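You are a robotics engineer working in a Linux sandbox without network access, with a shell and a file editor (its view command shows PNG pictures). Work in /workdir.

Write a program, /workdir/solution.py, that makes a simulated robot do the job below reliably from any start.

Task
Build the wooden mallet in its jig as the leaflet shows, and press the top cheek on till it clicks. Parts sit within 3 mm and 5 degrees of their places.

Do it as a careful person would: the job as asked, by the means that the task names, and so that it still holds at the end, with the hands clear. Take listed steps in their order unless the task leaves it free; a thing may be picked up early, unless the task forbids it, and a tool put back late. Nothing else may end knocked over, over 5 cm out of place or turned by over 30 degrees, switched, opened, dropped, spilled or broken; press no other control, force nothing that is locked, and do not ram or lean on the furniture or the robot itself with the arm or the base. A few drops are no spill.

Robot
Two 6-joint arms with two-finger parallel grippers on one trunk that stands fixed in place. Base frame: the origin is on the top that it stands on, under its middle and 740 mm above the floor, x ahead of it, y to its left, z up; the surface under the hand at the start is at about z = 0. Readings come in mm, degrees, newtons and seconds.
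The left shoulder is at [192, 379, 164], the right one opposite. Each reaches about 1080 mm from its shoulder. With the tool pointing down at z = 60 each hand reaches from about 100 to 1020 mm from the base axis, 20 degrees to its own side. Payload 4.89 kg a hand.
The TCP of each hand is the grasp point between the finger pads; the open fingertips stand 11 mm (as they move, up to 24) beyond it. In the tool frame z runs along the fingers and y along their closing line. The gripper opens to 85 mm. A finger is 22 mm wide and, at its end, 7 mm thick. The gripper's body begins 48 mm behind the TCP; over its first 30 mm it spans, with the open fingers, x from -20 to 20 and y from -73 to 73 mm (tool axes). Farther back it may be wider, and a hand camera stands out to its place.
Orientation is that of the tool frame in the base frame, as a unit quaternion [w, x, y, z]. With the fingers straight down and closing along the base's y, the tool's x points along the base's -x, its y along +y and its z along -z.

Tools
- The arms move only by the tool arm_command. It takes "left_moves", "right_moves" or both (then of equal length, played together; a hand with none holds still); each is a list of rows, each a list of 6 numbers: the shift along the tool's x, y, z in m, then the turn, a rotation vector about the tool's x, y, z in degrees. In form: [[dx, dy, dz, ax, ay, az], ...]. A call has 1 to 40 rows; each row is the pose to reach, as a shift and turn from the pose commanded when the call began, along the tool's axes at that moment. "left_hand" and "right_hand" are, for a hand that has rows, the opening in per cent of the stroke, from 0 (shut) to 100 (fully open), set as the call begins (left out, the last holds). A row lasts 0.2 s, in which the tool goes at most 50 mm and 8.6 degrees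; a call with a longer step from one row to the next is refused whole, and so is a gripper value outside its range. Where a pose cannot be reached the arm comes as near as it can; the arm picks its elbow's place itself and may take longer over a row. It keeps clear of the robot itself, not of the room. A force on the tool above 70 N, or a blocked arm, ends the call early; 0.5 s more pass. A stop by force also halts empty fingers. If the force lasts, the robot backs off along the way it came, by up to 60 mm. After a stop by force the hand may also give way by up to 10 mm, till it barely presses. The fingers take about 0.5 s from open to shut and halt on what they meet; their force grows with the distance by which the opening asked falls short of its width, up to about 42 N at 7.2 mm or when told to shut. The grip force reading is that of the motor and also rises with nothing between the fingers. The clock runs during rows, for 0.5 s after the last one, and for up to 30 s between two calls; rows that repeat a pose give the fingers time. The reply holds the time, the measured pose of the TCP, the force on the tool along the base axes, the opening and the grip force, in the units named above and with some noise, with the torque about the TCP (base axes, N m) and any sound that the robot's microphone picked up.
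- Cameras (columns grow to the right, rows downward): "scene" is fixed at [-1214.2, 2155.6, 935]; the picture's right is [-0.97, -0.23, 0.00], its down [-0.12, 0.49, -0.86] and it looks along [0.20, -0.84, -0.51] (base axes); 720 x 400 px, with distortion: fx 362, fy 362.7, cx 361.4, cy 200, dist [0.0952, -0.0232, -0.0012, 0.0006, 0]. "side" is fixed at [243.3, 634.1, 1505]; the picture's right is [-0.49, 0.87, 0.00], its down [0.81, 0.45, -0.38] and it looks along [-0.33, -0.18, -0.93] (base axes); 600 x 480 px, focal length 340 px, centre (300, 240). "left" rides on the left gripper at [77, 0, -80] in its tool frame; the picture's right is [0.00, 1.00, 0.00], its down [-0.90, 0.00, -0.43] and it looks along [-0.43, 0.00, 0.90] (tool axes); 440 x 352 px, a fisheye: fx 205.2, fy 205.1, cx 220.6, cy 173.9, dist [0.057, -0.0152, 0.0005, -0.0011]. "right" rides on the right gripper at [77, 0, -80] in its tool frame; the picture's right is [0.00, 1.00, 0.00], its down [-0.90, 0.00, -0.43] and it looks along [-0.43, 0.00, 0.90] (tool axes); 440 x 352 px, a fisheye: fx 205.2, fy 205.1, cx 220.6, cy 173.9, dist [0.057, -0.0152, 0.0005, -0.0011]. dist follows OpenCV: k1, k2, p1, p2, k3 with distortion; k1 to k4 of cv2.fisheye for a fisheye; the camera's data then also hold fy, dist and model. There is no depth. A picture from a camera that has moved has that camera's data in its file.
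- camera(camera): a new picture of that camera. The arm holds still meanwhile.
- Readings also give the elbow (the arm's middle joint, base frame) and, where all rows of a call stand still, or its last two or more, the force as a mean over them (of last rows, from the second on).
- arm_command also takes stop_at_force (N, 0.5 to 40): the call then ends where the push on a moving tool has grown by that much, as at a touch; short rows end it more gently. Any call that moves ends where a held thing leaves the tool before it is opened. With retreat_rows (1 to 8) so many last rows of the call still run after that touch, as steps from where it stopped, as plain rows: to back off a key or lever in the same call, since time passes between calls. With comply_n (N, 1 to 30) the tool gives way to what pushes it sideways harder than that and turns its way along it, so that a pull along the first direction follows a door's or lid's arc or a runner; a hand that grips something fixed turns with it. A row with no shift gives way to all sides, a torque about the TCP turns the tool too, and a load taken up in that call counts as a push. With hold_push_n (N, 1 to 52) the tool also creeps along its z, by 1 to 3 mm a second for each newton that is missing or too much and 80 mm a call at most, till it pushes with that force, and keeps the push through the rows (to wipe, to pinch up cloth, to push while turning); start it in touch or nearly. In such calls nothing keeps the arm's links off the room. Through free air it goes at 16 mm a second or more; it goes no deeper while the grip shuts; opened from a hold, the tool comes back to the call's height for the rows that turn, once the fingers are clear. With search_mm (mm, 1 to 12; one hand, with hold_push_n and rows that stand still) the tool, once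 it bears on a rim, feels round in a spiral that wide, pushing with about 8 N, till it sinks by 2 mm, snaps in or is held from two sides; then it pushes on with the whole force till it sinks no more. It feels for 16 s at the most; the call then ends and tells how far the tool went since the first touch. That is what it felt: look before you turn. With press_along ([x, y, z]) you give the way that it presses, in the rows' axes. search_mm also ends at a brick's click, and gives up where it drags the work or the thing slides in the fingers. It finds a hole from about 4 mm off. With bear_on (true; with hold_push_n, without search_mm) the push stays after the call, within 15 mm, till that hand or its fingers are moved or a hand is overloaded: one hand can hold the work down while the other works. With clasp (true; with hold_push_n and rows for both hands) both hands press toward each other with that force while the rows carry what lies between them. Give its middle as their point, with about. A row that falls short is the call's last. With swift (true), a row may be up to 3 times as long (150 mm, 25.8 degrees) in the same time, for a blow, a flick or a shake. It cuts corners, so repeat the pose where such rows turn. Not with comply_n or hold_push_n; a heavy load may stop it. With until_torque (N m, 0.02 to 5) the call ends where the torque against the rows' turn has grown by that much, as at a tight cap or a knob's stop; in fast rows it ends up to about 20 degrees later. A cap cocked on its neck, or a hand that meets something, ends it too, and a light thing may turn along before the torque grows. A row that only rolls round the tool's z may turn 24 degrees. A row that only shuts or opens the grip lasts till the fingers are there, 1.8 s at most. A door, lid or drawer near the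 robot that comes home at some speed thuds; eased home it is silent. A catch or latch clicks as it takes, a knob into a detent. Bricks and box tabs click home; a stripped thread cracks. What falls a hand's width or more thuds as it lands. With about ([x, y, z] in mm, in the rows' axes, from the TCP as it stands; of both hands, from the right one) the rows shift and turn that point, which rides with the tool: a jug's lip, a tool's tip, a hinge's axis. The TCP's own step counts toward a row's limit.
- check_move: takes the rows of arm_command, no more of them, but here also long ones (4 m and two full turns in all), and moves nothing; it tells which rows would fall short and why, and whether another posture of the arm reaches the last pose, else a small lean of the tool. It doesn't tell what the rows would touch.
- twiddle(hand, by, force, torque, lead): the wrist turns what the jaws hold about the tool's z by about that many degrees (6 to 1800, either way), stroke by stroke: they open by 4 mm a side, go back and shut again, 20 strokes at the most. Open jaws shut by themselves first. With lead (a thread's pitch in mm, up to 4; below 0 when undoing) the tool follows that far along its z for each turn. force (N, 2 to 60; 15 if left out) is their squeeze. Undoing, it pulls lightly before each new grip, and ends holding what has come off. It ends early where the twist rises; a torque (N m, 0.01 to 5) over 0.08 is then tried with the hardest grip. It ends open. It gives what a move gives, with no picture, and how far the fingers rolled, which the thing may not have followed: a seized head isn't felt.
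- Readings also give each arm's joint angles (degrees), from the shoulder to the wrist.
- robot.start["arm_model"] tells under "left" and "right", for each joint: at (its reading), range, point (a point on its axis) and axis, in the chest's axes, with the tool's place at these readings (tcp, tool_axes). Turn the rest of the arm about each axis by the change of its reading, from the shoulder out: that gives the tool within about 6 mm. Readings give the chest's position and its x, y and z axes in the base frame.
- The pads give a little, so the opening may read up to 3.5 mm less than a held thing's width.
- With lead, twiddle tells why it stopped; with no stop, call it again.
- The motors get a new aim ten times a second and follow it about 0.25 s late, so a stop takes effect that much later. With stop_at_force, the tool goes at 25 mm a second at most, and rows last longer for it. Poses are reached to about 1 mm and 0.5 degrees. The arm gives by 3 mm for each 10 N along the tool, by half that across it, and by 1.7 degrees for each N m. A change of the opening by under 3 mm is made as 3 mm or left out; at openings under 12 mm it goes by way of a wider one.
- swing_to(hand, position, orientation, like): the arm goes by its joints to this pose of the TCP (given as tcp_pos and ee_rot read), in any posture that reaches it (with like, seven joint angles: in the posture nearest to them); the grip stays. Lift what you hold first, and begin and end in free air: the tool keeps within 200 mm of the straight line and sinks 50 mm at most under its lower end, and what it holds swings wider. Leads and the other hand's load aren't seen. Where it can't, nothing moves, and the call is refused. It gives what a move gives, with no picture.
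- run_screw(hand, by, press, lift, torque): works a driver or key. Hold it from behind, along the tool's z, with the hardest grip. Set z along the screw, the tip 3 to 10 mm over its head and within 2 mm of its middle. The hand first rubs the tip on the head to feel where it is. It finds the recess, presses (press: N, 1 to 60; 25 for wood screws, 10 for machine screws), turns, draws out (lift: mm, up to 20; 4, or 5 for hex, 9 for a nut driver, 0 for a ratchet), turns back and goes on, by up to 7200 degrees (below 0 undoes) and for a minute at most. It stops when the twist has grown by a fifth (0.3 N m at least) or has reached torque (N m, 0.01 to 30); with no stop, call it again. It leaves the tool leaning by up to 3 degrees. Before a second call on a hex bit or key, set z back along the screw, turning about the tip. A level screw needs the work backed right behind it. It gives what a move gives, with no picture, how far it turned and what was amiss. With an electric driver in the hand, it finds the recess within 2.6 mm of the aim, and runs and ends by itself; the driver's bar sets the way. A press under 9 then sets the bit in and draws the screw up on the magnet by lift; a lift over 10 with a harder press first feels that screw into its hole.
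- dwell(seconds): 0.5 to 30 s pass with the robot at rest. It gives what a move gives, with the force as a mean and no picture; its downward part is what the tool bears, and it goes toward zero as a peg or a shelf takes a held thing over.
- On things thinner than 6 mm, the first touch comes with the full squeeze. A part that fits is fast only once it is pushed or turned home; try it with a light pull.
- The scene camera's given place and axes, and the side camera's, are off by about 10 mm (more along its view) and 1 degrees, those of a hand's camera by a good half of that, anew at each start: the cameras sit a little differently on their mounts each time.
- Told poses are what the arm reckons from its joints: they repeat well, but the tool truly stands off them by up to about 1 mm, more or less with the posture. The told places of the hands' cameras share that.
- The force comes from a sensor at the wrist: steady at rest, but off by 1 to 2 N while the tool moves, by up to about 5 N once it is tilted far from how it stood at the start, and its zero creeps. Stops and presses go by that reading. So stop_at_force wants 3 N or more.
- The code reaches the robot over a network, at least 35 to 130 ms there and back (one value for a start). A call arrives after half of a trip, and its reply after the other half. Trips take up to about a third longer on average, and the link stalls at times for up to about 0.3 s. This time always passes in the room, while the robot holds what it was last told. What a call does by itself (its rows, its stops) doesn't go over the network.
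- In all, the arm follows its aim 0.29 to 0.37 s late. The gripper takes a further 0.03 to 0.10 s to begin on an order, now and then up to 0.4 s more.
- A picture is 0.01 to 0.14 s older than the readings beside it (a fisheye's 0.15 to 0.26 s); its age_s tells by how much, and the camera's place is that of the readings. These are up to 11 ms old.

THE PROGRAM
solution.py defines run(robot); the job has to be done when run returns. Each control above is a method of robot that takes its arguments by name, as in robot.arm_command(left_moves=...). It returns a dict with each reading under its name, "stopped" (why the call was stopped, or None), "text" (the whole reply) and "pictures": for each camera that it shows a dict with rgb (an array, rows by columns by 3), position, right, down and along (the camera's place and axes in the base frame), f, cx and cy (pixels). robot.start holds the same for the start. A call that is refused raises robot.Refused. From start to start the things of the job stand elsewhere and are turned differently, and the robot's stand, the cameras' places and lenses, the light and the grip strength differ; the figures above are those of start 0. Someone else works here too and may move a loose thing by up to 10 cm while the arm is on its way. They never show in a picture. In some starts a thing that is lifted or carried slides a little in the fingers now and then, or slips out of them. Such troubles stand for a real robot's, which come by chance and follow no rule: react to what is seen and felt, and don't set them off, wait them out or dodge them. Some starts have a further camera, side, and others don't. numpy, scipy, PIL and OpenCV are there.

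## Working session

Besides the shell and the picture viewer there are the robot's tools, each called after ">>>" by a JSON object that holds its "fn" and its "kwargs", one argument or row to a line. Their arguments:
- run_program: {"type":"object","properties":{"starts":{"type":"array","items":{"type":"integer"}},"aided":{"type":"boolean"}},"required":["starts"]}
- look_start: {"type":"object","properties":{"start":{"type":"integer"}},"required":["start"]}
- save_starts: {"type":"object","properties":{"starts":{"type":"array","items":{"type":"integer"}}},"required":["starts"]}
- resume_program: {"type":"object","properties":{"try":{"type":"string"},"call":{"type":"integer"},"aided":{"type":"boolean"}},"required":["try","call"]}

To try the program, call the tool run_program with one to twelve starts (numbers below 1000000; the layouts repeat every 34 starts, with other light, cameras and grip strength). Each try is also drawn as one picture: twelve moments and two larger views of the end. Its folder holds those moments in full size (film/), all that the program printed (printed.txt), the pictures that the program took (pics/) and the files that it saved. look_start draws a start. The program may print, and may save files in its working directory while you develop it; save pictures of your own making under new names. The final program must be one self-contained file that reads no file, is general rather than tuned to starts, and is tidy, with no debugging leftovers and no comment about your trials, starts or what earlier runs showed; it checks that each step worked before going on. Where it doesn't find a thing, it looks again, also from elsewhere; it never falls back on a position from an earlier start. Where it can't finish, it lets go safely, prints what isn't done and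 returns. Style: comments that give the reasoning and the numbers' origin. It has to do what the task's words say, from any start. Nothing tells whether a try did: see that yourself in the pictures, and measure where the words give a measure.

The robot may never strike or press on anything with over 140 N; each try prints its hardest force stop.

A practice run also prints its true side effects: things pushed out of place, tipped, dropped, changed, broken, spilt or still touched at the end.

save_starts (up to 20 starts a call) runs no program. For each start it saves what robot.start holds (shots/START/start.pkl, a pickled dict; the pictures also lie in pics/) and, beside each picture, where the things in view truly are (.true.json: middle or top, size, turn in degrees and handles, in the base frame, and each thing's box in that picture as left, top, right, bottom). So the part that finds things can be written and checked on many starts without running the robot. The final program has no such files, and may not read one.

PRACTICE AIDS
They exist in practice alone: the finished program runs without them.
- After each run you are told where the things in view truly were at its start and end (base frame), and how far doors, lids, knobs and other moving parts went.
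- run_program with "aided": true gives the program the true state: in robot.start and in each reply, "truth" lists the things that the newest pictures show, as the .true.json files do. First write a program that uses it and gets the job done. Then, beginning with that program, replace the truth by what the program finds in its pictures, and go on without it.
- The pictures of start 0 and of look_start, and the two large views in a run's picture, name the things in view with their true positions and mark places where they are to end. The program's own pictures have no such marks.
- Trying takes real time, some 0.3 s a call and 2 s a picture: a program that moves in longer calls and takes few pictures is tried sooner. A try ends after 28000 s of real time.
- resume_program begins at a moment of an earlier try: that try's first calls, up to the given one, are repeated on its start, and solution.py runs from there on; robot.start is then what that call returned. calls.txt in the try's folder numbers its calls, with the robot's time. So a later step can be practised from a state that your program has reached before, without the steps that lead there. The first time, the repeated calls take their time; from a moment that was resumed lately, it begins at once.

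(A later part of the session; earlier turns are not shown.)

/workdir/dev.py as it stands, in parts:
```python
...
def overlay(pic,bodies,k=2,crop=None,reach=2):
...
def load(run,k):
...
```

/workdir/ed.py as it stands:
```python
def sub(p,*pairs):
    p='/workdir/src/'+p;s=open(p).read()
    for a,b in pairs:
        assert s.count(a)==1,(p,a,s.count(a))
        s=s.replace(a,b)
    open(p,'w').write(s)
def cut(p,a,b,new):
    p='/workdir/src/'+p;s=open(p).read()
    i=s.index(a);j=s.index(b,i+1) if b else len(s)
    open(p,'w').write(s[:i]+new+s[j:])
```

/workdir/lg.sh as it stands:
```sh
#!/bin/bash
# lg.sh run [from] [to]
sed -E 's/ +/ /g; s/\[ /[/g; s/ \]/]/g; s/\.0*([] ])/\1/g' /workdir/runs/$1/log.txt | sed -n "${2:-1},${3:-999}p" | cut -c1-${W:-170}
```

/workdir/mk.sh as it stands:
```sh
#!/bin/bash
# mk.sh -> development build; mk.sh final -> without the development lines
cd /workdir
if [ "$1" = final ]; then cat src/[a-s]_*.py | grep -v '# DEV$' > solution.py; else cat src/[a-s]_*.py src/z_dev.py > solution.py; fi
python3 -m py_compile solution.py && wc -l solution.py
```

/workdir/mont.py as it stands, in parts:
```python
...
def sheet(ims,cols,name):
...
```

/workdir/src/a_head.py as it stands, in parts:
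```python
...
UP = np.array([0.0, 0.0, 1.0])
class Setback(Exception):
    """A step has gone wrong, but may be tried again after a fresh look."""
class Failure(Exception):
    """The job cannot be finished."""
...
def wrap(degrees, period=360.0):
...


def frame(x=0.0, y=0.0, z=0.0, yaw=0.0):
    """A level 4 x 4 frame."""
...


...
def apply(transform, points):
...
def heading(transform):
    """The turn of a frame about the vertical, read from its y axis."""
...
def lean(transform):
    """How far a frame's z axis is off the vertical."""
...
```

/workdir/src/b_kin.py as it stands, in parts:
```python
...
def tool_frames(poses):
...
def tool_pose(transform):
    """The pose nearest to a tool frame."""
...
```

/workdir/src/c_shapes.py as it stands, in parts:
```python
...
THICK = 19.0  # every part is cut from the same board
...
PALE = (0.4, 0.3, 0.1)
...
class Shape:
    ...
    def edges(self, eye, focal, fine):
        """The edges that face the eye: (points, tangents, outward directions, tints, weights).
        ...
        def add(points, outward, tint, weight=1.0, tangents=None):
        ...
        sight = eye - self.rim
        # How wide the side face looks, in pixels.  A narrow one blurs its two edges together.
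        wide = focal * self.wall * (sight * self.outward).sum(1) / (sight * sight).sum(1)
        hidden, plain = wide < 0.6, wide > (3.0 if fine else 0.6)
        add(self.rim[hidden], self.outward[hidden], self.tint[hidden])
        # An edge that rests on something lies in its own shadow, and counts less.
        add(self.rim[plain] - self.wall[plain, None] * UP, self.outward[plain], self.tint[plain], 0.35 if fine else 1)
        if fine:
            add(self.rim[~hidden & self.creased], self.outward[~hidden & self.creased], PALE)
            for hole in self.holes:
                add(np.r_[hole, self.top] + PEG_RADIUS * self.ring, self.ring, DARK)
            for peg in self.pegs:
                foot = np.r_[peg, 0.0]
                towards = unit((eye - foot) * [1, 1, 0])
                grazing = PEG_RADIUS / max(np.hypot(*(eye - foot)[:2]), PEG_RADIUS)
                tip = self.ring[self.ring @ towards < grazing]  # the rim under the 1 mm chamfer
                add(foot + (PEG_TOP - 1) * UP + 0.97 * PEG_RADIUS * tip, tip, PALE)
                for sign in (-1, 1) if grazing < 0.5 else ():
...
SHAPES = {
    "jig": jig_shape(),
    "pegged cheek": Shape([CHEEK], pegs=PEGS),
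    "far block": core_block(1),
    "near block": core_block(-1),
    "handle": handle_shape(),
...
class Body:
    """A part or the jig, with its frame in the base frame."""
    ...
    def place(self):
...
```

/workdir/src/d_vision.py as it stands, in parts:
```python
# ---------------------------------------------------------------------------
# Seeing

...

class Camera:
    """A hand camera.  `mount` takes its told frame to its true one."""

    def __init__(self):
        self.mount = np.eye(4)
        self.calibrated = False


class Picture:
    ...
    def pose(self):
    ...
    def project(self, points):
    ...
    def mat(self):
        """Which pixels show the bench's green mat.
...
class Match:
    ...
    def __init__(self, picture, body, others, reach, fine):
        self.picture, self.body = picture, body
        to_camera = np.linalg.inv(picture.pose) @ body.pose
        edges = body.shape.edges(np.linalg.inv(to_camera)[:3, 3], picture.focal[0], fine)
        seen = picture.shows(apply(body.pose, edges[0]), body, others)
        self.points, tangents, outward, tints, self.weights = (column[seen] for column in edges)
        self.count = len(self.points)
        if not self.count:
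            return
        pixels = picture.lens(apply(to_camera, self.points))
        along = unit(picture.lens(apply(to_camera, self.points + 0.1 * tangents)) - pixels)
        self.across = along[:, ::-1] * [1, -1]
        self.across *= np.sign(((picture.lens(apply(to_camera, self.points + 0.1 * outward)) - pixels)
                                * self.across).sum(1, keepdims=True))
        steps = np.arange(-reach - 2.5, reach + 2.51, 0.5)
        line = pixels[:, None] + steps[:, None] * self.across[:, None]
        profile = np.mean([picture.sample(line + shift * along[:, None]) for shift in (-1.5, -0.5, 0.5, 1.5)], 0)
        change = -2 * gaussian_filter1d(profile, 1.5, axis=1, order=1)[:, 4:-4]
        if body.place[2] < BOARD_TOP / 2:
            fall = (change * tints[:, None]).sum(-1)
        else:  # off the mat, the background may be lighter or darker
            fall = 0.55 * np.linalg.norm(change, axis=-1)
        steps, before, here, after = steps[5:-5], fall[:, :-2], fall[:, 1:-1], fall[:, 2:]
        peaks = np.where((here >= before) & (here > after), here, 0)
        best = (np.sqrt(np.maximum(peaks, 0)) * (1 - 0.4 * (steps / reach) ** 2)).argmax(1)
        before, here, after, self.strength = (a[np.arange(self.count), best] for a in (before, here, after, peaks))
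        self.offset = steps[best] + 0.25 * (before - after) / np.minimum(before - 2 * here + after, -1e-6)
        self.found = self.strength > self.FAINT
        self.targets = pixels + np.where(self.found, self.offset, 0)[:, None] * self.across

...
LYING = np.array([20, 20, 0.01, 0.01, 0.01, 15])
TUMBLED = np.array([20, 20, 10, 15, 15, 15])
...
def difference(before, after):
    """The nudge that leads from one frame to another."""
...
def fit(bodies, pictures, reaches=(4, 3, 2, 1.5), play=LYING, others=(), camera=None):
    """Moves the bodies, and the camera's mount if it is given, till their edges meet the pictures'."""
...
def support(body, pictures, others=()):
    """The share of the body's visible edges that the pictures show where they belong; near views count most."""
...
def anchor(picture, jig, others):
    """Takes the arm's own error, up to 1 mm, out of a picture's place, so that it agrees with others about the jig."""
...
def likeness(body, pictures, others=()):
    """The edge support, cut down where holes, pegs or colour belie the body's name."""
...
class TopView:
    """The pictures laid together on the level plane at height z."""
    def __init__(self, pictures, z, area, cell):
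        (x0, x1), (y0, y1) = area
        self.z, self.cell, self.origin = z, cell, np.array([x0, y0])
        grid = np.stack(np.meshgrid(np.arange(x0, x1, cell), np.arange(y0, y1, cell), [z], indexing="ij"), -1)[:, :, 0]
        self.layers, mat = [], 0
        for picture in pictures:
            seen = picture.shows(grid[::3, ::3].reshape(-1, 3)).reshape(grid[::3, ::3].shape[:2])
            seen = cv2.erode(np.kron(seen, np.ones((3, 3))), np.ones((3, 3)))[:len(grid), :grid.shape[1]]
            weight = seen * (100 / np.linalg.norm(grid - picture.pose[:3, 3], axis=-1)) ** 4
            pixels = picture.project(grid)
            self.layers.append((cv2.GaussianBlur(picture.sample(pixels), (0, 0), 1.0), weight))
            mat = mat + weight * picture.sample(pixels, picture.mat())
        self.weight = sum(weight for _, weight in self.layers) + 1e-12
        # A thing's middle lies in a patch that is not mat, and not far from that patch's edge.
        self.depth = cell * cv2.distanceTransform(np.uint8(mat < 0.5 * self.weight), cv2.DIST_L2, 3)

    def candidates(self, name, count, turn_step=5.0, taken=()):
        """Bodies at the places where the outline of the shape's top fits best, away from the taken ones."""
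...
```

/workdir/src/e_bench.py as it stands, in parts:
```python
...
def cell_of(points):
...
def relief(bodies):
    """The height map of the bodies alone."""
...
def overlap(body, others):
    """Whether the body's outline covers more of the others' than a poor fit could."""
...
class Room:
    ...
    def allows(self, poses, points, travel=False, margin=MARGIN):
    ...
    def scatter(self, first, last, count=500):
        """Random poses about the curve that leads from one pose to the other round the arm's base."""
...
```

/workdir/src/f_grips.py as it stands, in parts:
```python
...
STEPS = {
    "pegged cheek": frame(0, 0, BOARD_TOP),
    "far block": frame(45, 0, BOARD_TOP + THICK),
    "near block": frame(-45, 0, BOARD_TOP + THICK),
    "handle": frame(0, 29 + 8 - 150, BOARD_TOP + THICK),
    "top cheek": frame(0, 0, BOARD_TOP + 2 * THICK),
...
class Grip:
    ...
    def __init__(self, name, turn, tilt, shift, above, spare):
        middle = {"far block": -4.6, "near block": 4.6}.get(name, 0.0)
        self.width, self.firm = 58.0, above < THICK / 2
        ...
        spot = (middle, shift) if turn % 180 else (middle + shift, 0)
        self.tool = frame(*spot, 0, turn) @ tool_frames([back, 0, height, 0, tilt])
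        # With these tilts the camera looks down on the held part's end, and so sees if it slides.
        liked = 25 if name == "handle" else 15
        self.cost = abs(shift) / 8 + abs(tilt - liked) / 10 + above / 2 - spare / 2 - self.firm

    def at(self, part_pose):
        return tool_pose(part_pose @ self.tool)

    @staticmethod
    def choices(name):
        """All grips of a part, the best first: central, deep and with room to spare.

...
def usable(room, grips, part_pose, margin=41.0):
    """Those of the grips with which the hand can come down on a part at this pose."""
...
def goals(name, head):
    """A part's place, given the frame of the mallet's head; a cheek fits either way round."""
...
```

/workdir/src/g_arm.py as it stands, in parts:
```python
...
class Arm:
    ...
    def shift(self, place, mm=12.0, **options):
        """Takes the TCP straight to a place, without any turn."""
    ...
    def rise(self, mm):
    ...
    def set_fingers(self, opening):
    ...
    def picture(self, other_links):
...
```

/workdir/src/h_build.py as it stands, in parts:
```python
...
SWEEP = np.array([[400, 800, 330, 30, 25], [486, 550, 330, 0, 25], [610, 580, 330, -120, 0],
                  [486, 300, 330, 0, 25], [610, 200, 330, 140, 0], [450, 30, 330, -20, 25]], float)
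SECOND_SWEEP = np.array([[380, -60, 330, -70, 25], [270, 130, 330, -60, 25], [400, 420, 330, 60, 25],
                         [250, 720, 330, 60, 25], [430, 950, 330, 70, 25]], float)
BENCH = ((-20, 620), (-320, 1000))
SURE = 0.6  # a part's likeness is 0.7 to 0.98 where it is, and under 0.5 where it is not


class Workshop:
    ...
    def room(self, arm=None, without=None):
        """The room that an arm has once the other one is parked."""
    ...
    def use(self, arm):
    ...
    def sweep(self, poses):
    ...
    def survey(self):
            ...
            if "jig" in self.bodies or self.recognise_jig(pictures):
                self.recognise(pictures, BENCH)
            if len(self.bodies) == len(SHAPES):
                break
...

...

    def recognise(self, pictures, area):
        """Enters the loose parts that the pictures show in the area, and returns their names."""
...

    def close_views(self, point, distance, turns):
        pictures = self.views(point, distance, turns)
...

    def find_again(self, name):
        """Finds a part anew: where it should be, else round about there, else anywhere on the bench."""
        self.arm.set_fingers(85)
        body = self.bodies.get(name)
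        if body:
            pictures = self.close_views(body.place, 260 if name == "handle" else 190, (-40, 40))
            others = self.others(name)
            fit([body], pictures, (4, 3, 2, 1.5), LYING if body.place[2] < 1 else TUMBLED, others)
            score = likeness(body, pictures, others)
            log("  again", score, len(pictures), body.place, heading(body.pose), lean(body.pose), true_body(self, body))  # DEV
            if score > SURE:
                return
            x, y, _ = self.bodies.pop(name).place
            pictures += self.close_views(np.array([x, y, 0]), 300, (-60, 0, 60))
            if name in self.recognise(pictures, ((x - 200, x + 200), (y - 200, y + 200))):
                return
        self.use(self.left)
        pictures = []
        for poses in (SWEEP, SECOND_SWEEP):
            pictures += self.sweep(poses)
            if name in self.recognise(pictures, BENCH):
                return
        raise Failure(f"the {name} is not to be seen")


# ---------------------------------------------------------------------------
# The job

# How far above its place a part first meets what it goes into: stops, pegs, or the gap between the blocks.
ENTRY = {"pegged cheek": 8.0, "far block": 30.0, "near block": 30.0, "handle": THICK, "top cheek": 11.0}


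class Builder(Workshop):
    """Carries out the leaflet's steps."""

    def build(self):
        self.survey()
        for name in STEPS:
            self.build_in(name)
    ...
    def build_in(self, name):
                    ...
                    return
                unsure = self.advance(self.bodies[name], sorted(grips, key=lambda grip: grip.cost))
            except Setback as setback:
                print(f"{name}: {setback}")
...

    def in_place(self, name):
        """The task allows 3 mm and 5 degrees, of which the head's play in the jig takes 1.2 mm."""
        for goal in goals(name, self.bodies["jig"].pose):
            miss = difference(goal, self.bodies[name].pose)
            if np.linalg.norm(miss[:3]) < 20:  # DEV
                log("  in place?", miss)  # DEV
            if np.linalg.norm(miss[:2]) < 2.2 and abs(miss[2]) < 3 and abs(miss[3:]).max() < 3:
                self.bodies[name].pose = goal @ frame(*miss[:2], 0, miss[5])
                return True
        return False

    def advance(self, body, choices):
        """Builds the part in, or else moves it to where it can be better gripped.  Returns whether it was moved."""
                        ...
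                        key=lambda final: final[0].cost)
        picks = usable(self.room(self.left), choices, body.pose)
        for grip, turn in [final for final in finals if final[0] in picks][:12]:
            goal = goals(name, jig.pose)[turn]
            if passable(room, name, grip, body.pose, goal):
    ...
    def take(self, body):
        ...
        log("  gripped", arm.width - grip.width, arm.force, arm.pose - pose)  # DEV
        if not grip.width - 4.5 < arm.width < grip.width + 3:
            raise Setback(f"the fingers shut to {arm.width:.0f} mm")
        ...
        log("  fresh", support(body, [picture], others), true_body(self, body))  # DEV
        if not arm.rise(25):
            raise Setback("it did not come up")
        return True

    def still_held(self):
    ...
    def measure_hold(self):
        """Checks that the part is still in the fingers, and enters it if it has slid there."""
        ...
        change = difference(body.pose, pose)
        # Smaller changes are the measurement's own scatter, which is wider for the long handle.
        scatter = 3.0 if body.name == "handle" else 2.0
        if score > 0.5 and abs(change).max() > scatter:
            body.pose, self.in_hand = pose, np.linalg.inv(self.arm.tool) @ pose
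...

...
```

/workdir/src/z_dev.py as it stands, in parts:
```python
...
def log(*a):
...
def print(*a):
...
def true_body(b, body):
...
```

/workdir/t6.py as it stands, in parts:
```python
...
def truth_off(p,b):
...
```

View /workdir/m1.png

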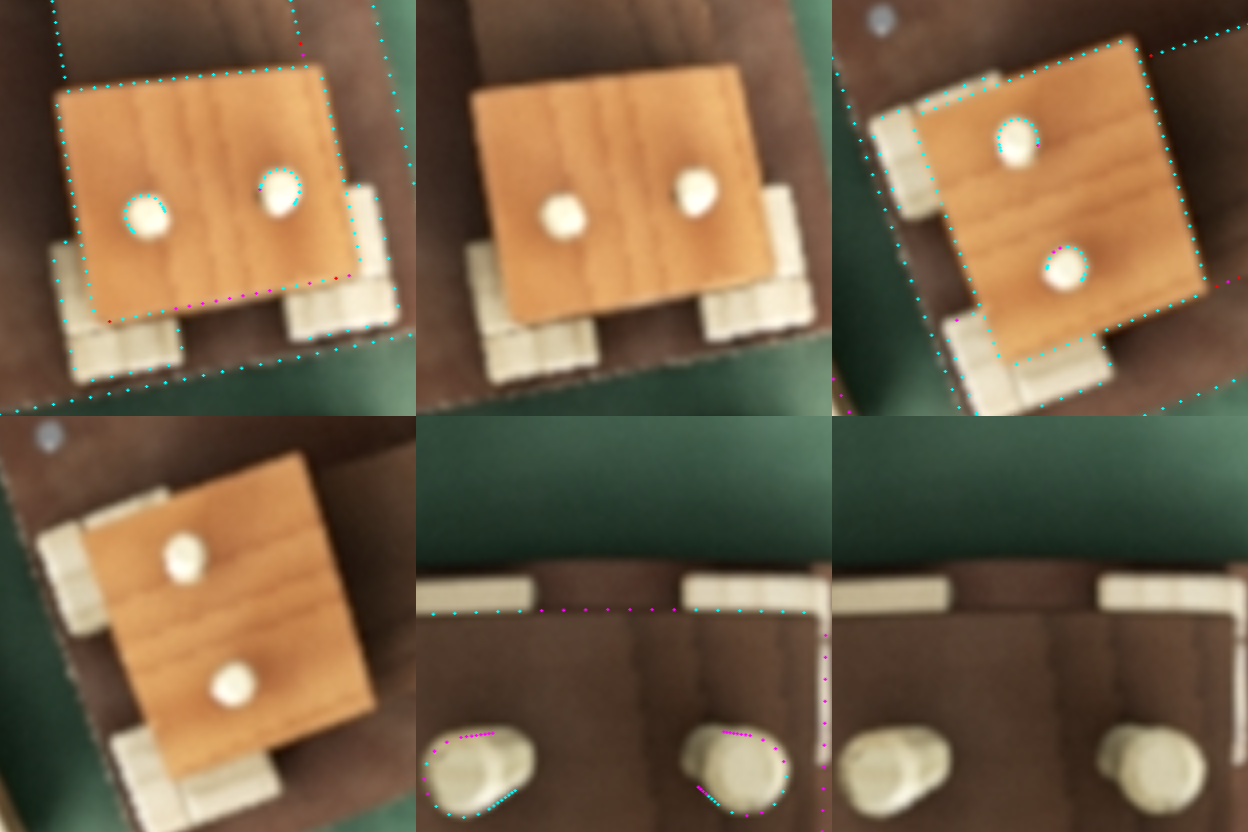

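```bash
cd /workdir; cat > /tmp/e.py <<'EOF'
from ed import *
sub('d_vision.py',('''        change = -2 *''','''        level = profile.mean((1, 2), keepdims=True) + 5
        profile = level * ((profile + 5) / level) ** GAMMA[0] / GAMMA[0]
        change = -2 *'''),('class Camera:','GAMMA = [1.0]\nclass Camera:'))
EOF
./py /tmp/e.py; cat > t8.py <<'EOF'
from t6 import *
import collections
S=[]
for r in sys.argv[1:]:
    for k in range(len(glob.glob(f'runs/{r}/shot*.pkl'))):
        p,B=load(r,k)
        if p.held:S.append((p,B))
cnt=collections.Counter();S2=[]
for p,B in S:
    cnt[p.held]+=1
    if cnt[p.held]<=30:S2.append((p,B))
for g in (1,1.5,2.2):
    GAMMA[0]=g;R=collections.defaultdict(list)
    for p,B in S2:
        b=Body(p.held,B[p.held].pose);o=[x for x in B.values() if x.name!=b.name]
        e,tl=truth_off(p,b);b.pose=b.pose@frame(*(e-[0,0,.5*(b.name!='handle')]))
        if tl>0:continue
        b.pose=frame(*b.place,heading(b.pose))
        closing=np.rint(b.pose[:3,:3].T@p.tool[:3,1]);along=np.cross(closing,UP)
        fit([b],[p],(3,2,1.5),np.r_[3*abs(along)+abs(closing)+4*UP,4*abs(closing)+.3*abs(along)+.5*UP],o)
        e,tl=truth_off(p,b);R[b.name].append([*e,lean(b.pose),support(b,[p],o)])
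    for n,v in R.items():print(g,n,len(v),np.mean(v,0),np.std(v,0))
EOF
python3 t8.py 010_start1 010_start2 010_start3 011_start2 011_start3 011_start10 008_start0
```

```text
1 pegged cheek 27 [-0.28 -0.06  1.18  0.28  0.82] [0.42 0.32 0.67 0.19 0.04]
1 far block 19 [ 0.41 -0.08  0.    0.61  0.91] [0.31 0.27 0.36 0.57 0.05]
1 near block 18 [ 0.08 -0.1   0.01  0.13  0.95] [0.45 0.33 0.39 0.09 0.03]
1 handle 24 [0.01 0.56 0.62 0.86 0.97] [0.39 0.69 0.58 0.48 0.02]
1 top cheek 7 [ 0.27 -0.08 -0.05  0.19  0.92] [0.31 0.55 0.4  0.08 0.03]
1.5 pegged cheek 27 [-0.27 -0.07  1.32  0.33  0.82] [0.44 0.34 0.64 0.24 0.04]
1.5 far block 19 [ 0.29 -0.1   0.36  0.43  0.93] [0.28 0.27 0.3  0.33 0.05]
1.5 near block 18 [ 0.02 -0.11  0.2   0.14  0.95] [0.43 0.32 0.48 0.08 0.03]
1.5 handle 24 [-0.03  0.68  1.38  0.76  0.97] [0.4  0.57 0.62 0.42 0.01]
1.5 top cheek 7 [ 0.25 -0.1   0.08  0.19  0.92] [0.33 0.55 0.51 0.1  0.03]
2.2 pegged cheek 27 [-0.26 -0.08  1.46  0.4   0.81] [0.46 0.35 0.71 0.26 0.04]
2.2 far block 19 [ 0.13 -0.09  0.8   0.37  0.91] [0.26 0.29 0.44 0.22 0.05]
2.2 near block 18 [-0.08 -0.11  0.49  0.2   0.9 ] [0.43 0.33 0.61 0.11 0.03]
2.2 handle 24 [-0.08  0.74  2.23  0.61  0.97] [0.4  0.59 0.8  0.33 0.01]
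2.2 top cheek 7 [ 0.23 -0.12  0.23  0.18  0.92] [0.35 0.55 0.63 0.12 0.04]
```

```bash
cd /workdir; cat > /tmp/e.py <<'EOF'
from ed import *
sub('d_vision.py',('''        level = profile.mean((1, 2), keepdims=True) + 5
        profile = level * ((profile + 5) / level) ** GAMMA[0] / GAMMA[0]
''',''),('GAMMA = [1.0]\n',''))
EOF
./py /tmp/e.py; ./lg.sh 011_start2 1 999 | tail -22; ./lg.sh 011_start10 | grep -v '^ down\|gripped\|fresh' | sed -n 12,48p
```

```text
[73] fresh 0.41 true [1.7 -0.2 -0.1] tilt 0
[74] hold 0.78 [2.09 -0.56 -0.77 -0.06 -4.99 0.37] SLID true [-0.3 0.3 0.8] tilt 4
[75] hold 0.81 [-0.11 -0.28 1.36 -0.02 -1.33 0.01] true [0.2 0.2 0.7] tilt 1
 down [-0.04 0.01 -0.95] [0.32 0.28]
[76][77] again 0.72 2 [316.49 565.05 31.17] 0.21 4.53 true [0.7 0.1 -0] tilt 0
 in place? [-0.61 -0.17 0.17 0.59 4.49 0.21]
far block direct [0.01 0 25.56 -0 20] 72.0
[78] mark pegged cheek 0.86 [273.08 565.19 12] 0.25
[79] over 0.71 [-0.81 0.21 0 0 -0 -0.06]
 gripped 0.1 [0.4 -0.4 0.9] [-0.1 -0.39 0.19 -0.1 0.22]
[80] fresh 0.42 true [1.5 -0.4 -0] tilt 0
 > 434.4 stopped in row 4 (left hand): the held thing left the tool; the commanded pose is now the measured one
!! far block: the arm did not get to its goal (stopped in row 4 (left hand): the held thing left the tool; the commanded pose is now the measured one)
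[81][82] again 0.12 2 [322.67 565.57 81.2] 1.65 9.91 true [-51.2 -2.9 -44.9] tilt 0
[83][84][85] handle 0.79 [402.67 451.06 -0] 0.59
[86][87][88][89][90][91] near block 0.84 [257.98 215.17 -0] 25.65
 top cheek 0.81 [106.08 202.1 -0] 79.81
 handle 0.78 [403.74 450.4 -0] 0.62
[92][93][94][95][96] near block 0.85 [257.85 214.79 -0] 25.53
 top cheek 0.83 [105.76 202.15 -0] 79.68
 handle 0.78 [403.48 450.34 -0] 0.58
!! Not done: the far block is not to be seen Parts not built in: far block, near block, handle, top cheek.
[15] hold 0.79 [0.19 -0.05 -1.87 0.05 -0.27 -0.49] true [-1 0.2 -0.3] tilt 0
[16][17] again 0.89 2 [271.24 565.38 10.96] 179.93 0.1 true [-0.7 0.4 1.5] tilt 0
 in place? [-0.17 -0.2 -1.04 0.1 0.12 179.89]
 in place? [0.17 0.2 -1.04 0.08 -0.06 -0.11]
far block direct [-1.19 0 25.17 -0 15] 72.0
[18] mark pegged cheek 0.85 [271.26 565.4 12] 179.86
[19] over 0.79 [0.54 0.02 0 0 -0 -0.11]
[21] hold 0.96 [-0.73 0.07 -0.45 0.05 -0.05 0.03] true [-0.2 0 0.1] tilt 0
[22] hold 0.95 [-0.85 -0.33 -0.41 0.04 0.29 0] true [-0.3 -0.1 0.5] tilt 0
[23][24] again 0.75 2 [315.02 565.18 31.24] -0.29 3.44 true [1.3 0 0] tilt 0
 in place? [-1.39 -0.43 0.24 1.31 3.17 -0.29]
far block direct [-1.19 0 25.17 -0 15] 72.0
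[25] mark pegged cheek 0.81 [271.31 565.37 12] -179.98
[26] over 0.57 [-0.24 0.11 0 0 -0 0.01]
!! far block: it is not where it was
[27][28] again 0.76 2 [315.07 564.97 31.05] -0.1 2.74 true [1.4 0.1 0.2] tilt 0
 in place? [-1.34 -0.64 0.05 0.36 2.71 -0.13]
near block direct [8.01 0 25.17 -0 15] 72.0
[29] mark pegged cheek 0.82 [270.79 565.47 12] -179.78
[30] over 0.97 [-0.18 -1.24 0 -0 -0 0.27]
[32] hold 0.97 [0.41 -0.04 -0.43 0.03 0.01 -0.15] true [0.7 -0.5 -0.6] tilt 180
[33] hold 0.96 [0.52 0.22 -0.14 0.05 0.16 -0.18] true [1 0.4 0.2] tilt 180
 > 206.7 the left tool went since the first touch: [-0.7, -0.6, -1.1]
 searched [-0.09 -0.65 -1.21] [3.4 -0.3 8.9]
[34][35] again 0.71 2 [225.88 564.48 31.53] -0.85 0.59 true [0.3 0.6 -0.1] tilt 180
 in place? [-0.53 -1.07 0.53 -0.12 -0.58 -0.89]
handle direct [0 7.47 29.35 90 25] 42.05
[36][37] mark far block 0.97 [315.53 565.06 31] 0.41
 mark near block 0.92 [225.81 564.49 31] -0.8
[38] over 0.95 [-0.68 0.15 0 0 0 -0.04]
[40] hold 0.92 [-0.01 -2.51 -1.3 0.79 -0.01 0.08] true [0.1 -1.1 -0.1] tilt 1
[41] hold 0.95 [-0.17 -1.65 -1.28 0.42 -0.01 0] true [-0.2 -1.2 -0.5] tilt 0
[42][43] again 0.89 2 [269.63 452.4 30.28] 0.32 5.38 true [0.4 -1.5 0.3] tilt 0
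 in place? [-1.86 -0.18 -0.7 -0.4 5.36 0.26]
handle direct [0 7.47 29.35 90 25] 42.05
[44][45] mark far block 0.88 [315.01 565.02 31] 0.38
 mark near block 0.82 [225.45 564.48 31] 0.18
```

```bash
cd /workdir; cat > /tmp/t.py <<'EOF'
from dev import *
def crop(p,B,pt,k=3,r=70,ov=True):
    u=p.project(np.array(pt,float)).astype(int);x,y=np.clip(u[0]-r,0,440-2*r),np.clip(u[1]-r,0,352-2*r)
    return overlay(p,list(B.values()) if ov else [],k,(x,y,x+2*r,y+2*r))
ims=[]
for k in (81,82,84):
    p,B=load('011_start2',k);ims.append(crop(p,B,[314,626,24],ov=False))
T=p.truth;T=T['things'] if isinstance(T,dict) else T
print([t for t in T if 'core' in t['name']][0])
for k in (48,49):
    p,B=load('011_start3',k);anchor(p,B['jig'],[]);b=B['handle'];fit([b],[p],(3,2,1.5),LYING,B.values());print(support(b,[p],B.values()),b.place);ims.append(crop(p,{'h':b},[272,400,50]))
ims.append(crop(p,{},[272,400,50]))
sheet(ims,3,'m1.png')
EOF
./py /tmp/t.py
```

```text
{'name': 'mallet core block', 'centre': [314.0, 626.0, 24.0], 'size': [58.0, 52.0, 19.0], 'yaw': -134.0, 'tilt': 28, 'foot_top_z': [-2.0, 51.0]}
0.9144581083305949 [273.06 352.54  31.  ]
0.7958877587454577 [273.38 352.95  31.  ]
```

View /workdir/m1.png

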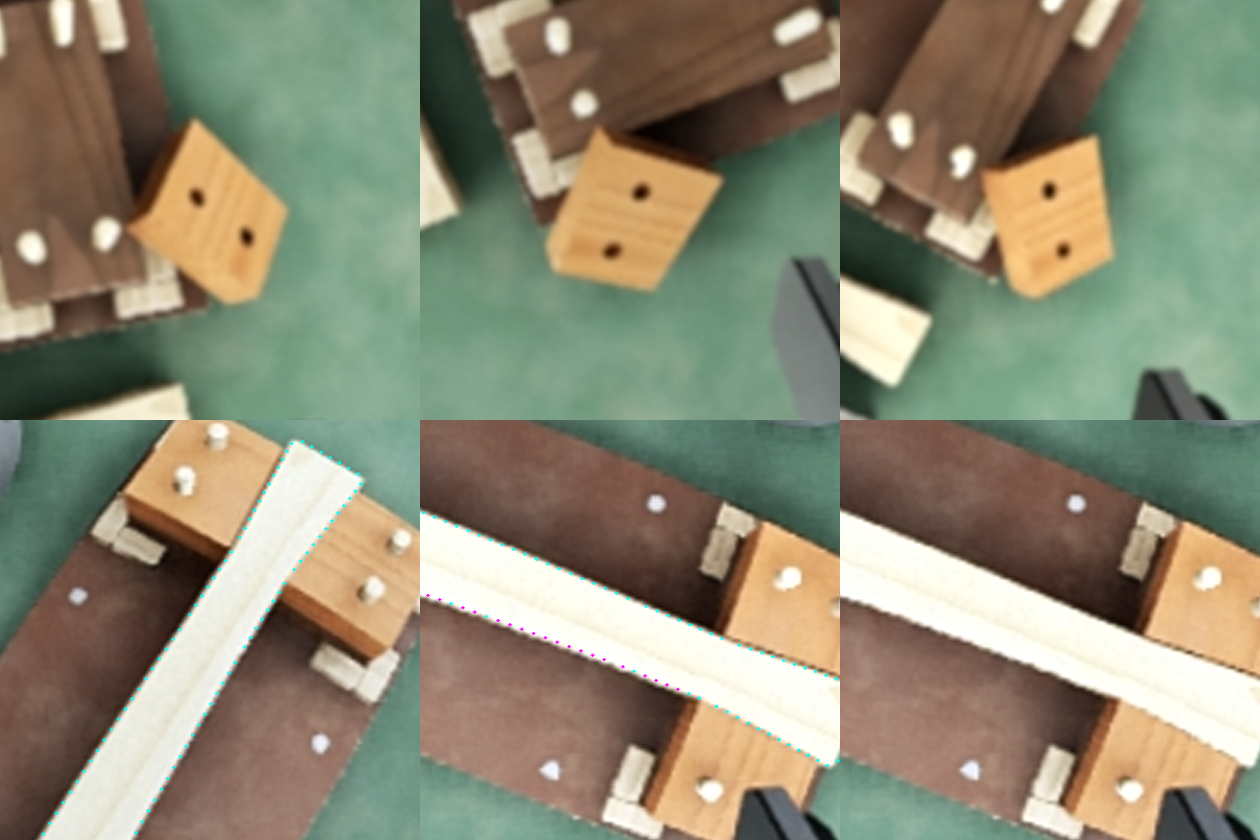

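```bash
cd /workdir; cat > /tmp/e.py <<'EOF'
from ed import *
sub('c_shapes.py',('''            add(self.rim[~hidden & self.creased], self.outward[~hidden & self.creased], PALE)
''','''            for creases, weight in ((plain & self.creased, 1.0), (~plain & ~hidden & self.creased, 0.3)):
                add(self.rim[creases], self.outward[creases], PALE, weight)
'''))
sub('d_vision.py',('''        self.layers, mat = [], 0
''','''        self.eyes = [picture.pose[:3, 3] for picture in pictures]
        self.layers, mat = [], 0
'''))
open('/workdir/src/d_vision.py','a').write('''
    def edge_distances(self, bins):
        """For each picture and each direction, how far every cell is from an edge that runs that way."""
        result = []
        for rgb, weight in self.layers:
            by_x, by_y = np.gradient(rgb, axis=(0, 1))
            across = (by_x + 1j * by_y) ** 2  # the doubled angle leaves out which side is the brighter
            across = across.sum(-1)
            strength = np.sqrt(abs(across)).astype(np.float32)
            edge = (strength > 3) & (strength > 0.8 * cv2.dilate(strength, np.ones((3, 3)))) & (weight > 0)
            direction = np.angle(across) / (2 * np.pi) * bins
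            result.append([self.cell * cv2.distanceTransform(np.uint8(~edge | (abs(wrap(direction - k, bins)) > 1)),
                                                             cv2.DIST_L2, 3) for k in range(bins)])
        return np.array(result)

    def tumbled(self, name, floor, count=10):
        """Bodies for a part that lies aslant or on top of something, by hill climbing from many random poses.

        `floor` gives the height of what is known to lie under some points.
        """
        shape, bins, random = SHAPES[name], 12, np.random.default_rng(0)
        stride = len(shape.rim) // 20
        rim, outward = shape.rim[::stride] - THICK / 2 * UP, shape.outward[::stride]
        distances, limit = self.edge_distances(bins), np.array(self.weight.shape) - 1

        def turns(poses):
            return Rotation.from_euler("ZYX", poses[:, 3:], degrees=True).as_matrix()

        def scores(poses, blur):
            turn = turns(poses).transpose(0, 2, 1)
            points, normals = poses[:, None, :3] + rim @ turn, outward @ turn
            sides = np.rint(np.arctan2(normals[..., 1], normals[..., 0]) * bins / np.pi).astype(int) % bins
            total = 0
            for eye, distance in zip(self.eyes, distances):
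                flat = eye[:2] + (points[..., :2] - eye[:2]) * (self.z - eye[2]) / (points[..., 2:] - eye[2])
                cells = np.clip(np.rint((flat - self.origin) / self.cell).astype(int), 0, limit)
                total += (1 / (1 + (distance[sides, cells[..., 0], cells[..., 1]] / blur) ** 2)).mean(1)
            under = points - THICK * turn[:, None, 2]
            sunk = np.maximum(floor(under) - under[..., 2] - 3, 0).mean(1)
            return total / len(self.eyes) - 0.05 * sunk

        cells = np.argwhere(self.depth > 4)
        if not len(cells):
            return []
        reach = np.abs(rim).max(0)
        # Degrees of yaw, pitch and roll that move the rim about as far in the pictures as a millimetre's shift.
        step = np.r_[1, 1, 2, 45 / reach.max(), np.minimum(110 / reach[:2], 4)]
        poses = random.normal(size=(150000, 6)) * step * [0, 0, 0, 0, 5, 5]
        poses[:, :2] = self.origin + self.cell * cells[random.integers(len(cells), size=len(poses))]
        poses[:, 2:4] = random.uniform([THICK / 2, -180], [80, 180], (len(poses), 2))
        merit = np.concatenate([scores(batch, 5) for batch in np.split(poses, 30)])
        for keep, blur in zip((1500, 1000, 600, 400, 300, 200, 150, 100, 100), (5, 4, 4, 3, 3, 2.5, 2, 2, 2)):
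            noise = random.normal(size=(keep, 24, 6)) * step * blur * np.linspace(0, 0.8, 24)[:, None]
            tries = poses[merit.argsort()[-keep:], None] + noise
            merit = scores(tries.reshape(-1, 6), blur).reshape(keep, -1)
            poses, merit = tries[np.arange(keep), merit.argmax(1)], merit.max(1)
        bodies = []
        for pose, turn in zip(poses[(-merit).argsort()], turns(poses[(-merit).argsort()])):
            body = Body(name, frame(*pose[:3] - THICK / 2 * turn[:, 2]))
            body.pose[:3, :3] = turn
            if all(abs(difference(body.pose, other.pose)).max() > 10 for other in bodies):
                bodies.append(body)
        return bodies[:count]
''')
EOF
./py /tmp/e.py; cat > t9.py <<'EOF'
from t6 import *
def trial(run,ks,name):
    L=[load(run,k) for k in ks];P=[p for p,_ in L];B=L[-1][1];B.pop(name,None);known=list(B.values())
    x,y=P[-1].pose[:2,3];x,y=[np.mean([p.pose[i,3] for p in P]) for i in (0,1)]
    t=time.time();top=TopView(P,30,((x-250,x+250),(y-250,y+250)),2);fl=relief(known)
    for b in top.tumbled(name,lambda q:fl[cell_of(q)]):
        p0=b.pose;fit([b],P,(4,3,2,1.5),TUMBLED,known)
        print(f'{likeness(b,P,known):.2f}',b.place.round(),round(heading(b.pose)),round(lean(b.pose)),truth_off(P[-1],b),difference(p0,b.pose).round())
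    print(time.time()-t)
if __name__=='__main__':trial('011_start2',range(81,86),'far block')
EOF
python3 t9.py
```

```text
0.79 [319. 618.  20.] -44 28 (array([-1.09,  0.8 , -1.87]), 28) [-1.  1.  0.  1. -2. -2.]
0.18 [319. 620.  13.] -38 29 (array([-1.16, -4.02,  1.14]), 28) [ -1.   4.  -7. -12.  -2.   4.]
0.18 [312. 625.  13.] 136 31 (array([2.68, 2.7 , 0.4 ]), 28) [ 2. -3. -5.  7. 10.  2.]
0.23 [313. 623.  19.] 133 32 (array([ 4.64, -1.68, -3.46]), 28) [-1. -1.  0. -0. -1. -0.]
0.21 [320. 617.  21.] -39 18 (array([-3.72,  1.73, -4.82]), 28) [  5.  -5.   8. -22. -21.   4.]
0.17 [314. 624.  19.] 142 39 (array([ 6.36,  1.63, -4.26]), 28) [-4. -1. -3. 23. 12.  1.]
0.16 [318. 616.  28.] -127 39 (array([ 1.35, -9.8 , -6.34]), 28) [-4. -7. -5.  2. -9.  2.]
0.19 [310. 611.  20.] -128 29 (array([-5.15, -4.9 ,  1.59]), 28) [ 3.  1.  2.  0. -6.  1.]
0.22 [320. 618.  19.] -38 18 (array([-3.05,  1.28, -3.46]), 28) [  3.  -6.   7. -25.  -8.  10.]
0.19 [310. 614.  13.] -33 35 (array([1.12, 3.56, 6.11]), 28) [-2.  2. -6. -2.  1.  4.]
4.349720001220703
```

```bash
cd /workdir; cat > /tmp/e.py <<'EOF'
from ed import *
cut('h_build.py','    def recognise(self, pictures, area):','    def close_views(self','''    def recognise(self, pictures):
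        """Enters the loose parts that the pictures show flat on the mat, and returns their names."""
        names = [name for name in STEPS if name not in self.built]
        known, found = self.others(*names), []
        for score, body in sorted(flat_trials(names, pictures, BENCH, known), key=lambda trial: -trial[0]):
            if score > SURE and body.name not in found and not overlap(body, known):
                log("  ", body.name, score, body.place, heading(body.pose))  # DEV
                self.bodies[body.name] = body
                known.append(body)
                found.append(body.name)
        return found

''')
cut('h_build.py','    def find_again(self, name):','# ---------------------------------------------------------------------------\n# The job','''    def find_again(self, name):
        """Finds a part anew: where it should be, else round about there, else anywhere on the bench."""
        self.arm.set_fingers(85)
        last = self.bodies.pop(name, None)
        if last and self.find_near(last):
            return
        self.use(self.left)
        pictures = []
        for poses in (SWEEP, SECOND_SWEEP):
            pictures += self.sweep(poses)
            if name in self.recognise(pictures):
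                return
        if not self.find_near(Body(name, goals(name, self.bodies["jig"].pose)[0])):
            raise Failure(f"the {name} is not to be seen")

    def find_near(self, last):
        """Looks for a part within 20 cm of where it was last, however it lies.  Returns whether it is there."""
        name, others = last.name, self.others()
        pictures = self.close_views(last.place, 260 if name == "handle" else 190, (-40, 40))
        # A free fit can always gain a little by a false tilt, so it has to beat the level one clearly.
        trials = [fitted(last, pictures, LYING, others), fitted(last, pictures, TUMBLED, others, handicap=0.08)]
        log("  again", np.array([t[0] for t in trials]), len(pictures))  # DEV
        if max(score for score, _ in trials) < CERTAIN:
            pictures += self.close_views(last.place * [1, 1, 0], 300, (-60, 0, 60))
            area = np.add.outer(last.place[:2], [-230, 230])
            trials += [trial for trial in flat_trials([name], pictures, area, others) if not overlap(trial[1], others)]
        if pictures and max(score for score, _ in trials) < CERTAIN:
            floor = relief(others)
            for guess in TopView(pictures, 30, area, 2).tumbled(name, lambda points: floor[cell_of(points)]):
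                trials.append(fitted(guess, pictures, TUMBLED, others, handicap=0.05))
        score, body = max(trials, key=lambda trial: trial[0])
        log("  found", score, len(trials), body.place, heading(body.pose), lean(body.pose), true_body(self, body))  # DEV
        if score > SURE - 0.05:
            self.bodies[name] = body
        return name in self.bodies


''')
sub('h_build.py',('self.recognise(pictures, BENCH)\n            if len','self.recognise(pictures)\n            if len'),
('''SURE = 0.6  # a part's likeness is 0.7 to 0.98 where it is, and under 0.5 where it is not
''','''# A part's likeness is 0.7 to 0.98 where it is, and under 0.5 where it is not.
SURE, CERTAIN = 0.6, 0.72
'''),
('''        for grip, turn in [final for final in finals if final[0] in picks][:12]:
''','''        # A part that has fallen on the jig goes back to the mat first; the handle can be shifted where it lies.
        handy = lean(body.pose) < 1 and (body.place[2] < 1 or name == "handle")
        for grip, turn in [final for final in finals if handy and final[0] in picks][:12]:
'''),
('grip.width + 3:','grip.width + 6:'),
('''        if not arm.rise(25):
            raise Setback("it did not come up")
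''','''        if not arm.rise(25):
            raise Setback("it did not come up")
        self.measure_hold()
'''))
cut('h_build.py','    def in_place(self, name):','    def advance(self','''    def in_place(self, name):
        """Whether the part is well within the 3 mm and 5 degrees that the task allows."""
        body, head = self.bodies[name], self.bodies["jig"].pose.copy()
        if self.built:  # the head has 1.2 mm of play in the jig; halfway is near enough to both
            head[:2, 3] = (head[:2, 3] + self.bodies["pegged cheek"].place[:2]) / 2
        # Only the handle is free to be further off than that, along its length.
        limits = [2.3, 1.6 if name == "handle" else 2.3, 2.5, 2, 2, 2.5]
        log("  in place?", min((difference(goal, body.pose) for goal in goals(name, head)), key=np.linalg.norm))  # DEV
        return any((abs(difference(goal, body.pose)) < limits).all() for goal in goals(name, head))

''')
sub('h_build.py',('''        scatter = 3.0 if body.name == "handle" else 2.0
        if score > 0.5 and abs(change).max() > scatter:''','''        if score > 0.5 and (abs(change) > [2, 2, 3, 2, 2, 2]).any():'''),
("own scatter, which is wider for the long handle.","own scatter."))
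open('/workdir/src/d_vision.py','a').write('''

def fitted(guess, pictures, play, others, reaches=(3, 3, 2, 1.5), handicap=0.0):
    """The likeness of a guess once it is fitted to the pictures, and the fitted body."""
    body = Body(guess.name, guess.pose)
    fit([body], pictures, reaches, play, others)
    return likeness(body, pictures, others) - handicap, body


def flat_trials(names, pictures, area, others):
    """(likeness, body) for the places in the area where such parts may lie flat on the mat."""
    if not pictures:
        return []
    top = TopView(pictures, THICK, area, 2)
    return [fitted(guess, pictures, LYING, others, (5, 3, 2, 1.5))
            for name in names for guess in top.candidates(name, 8 if "block" in name else 6, taken=others)]
''')
sub('f_grips.py',('''        self.tool = frame(*spot, 0, turn) @ tool_frames([back, 0, height, 0, tilt])
''','''        self.tool = frame(*spot, 0, turn) @ tool_frames([back, 0, height, 0, tilt])
        self.pinch = np.array([*spot, THICK / 2])  # the part's point between the pads
'''),('''        return tool_pose(part_pose @ self.tool)
''','''        """The tool's pose.  A part that lies aslant may be rolled against the pads, which then meet its edges."""
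        pose = tool_pose(part_pose @ self.tool)
        pose[:3] += apply(part_pose, self.pinch) - apply(tool_frames(pose) @ np.linalg.inv(self.tool), self.pinch)
        return pose
'''))
sub('h_build.py',('''        picks = usable(self.room(self.left), choices, body.pose)
''','''        picks = usable(self.room(self.left), choices, body.pose)
'''),
('''                unsure = self.advance(self.bodies[name], sorted(grips, key=lambda grip: grip.cost))
''','''                body = self.bodies[name]
                unsure = self.advance(body, sorted(grips, key=lambda grip: grip.cost + grip.roll(body.pose) / 4))
'''))
sub('f_grips.py',('''    @staticmethod
    def choices''','''    def roll(self, part_pose):
        return abs(np.degrees(np.arcsin((part_pose @ self.tool)[2, 1])))

    @staticmethod
    def choices'''))
EOF
./py /tmp/e.py; ./mk.sh
```

```text
1575 solution.py
```

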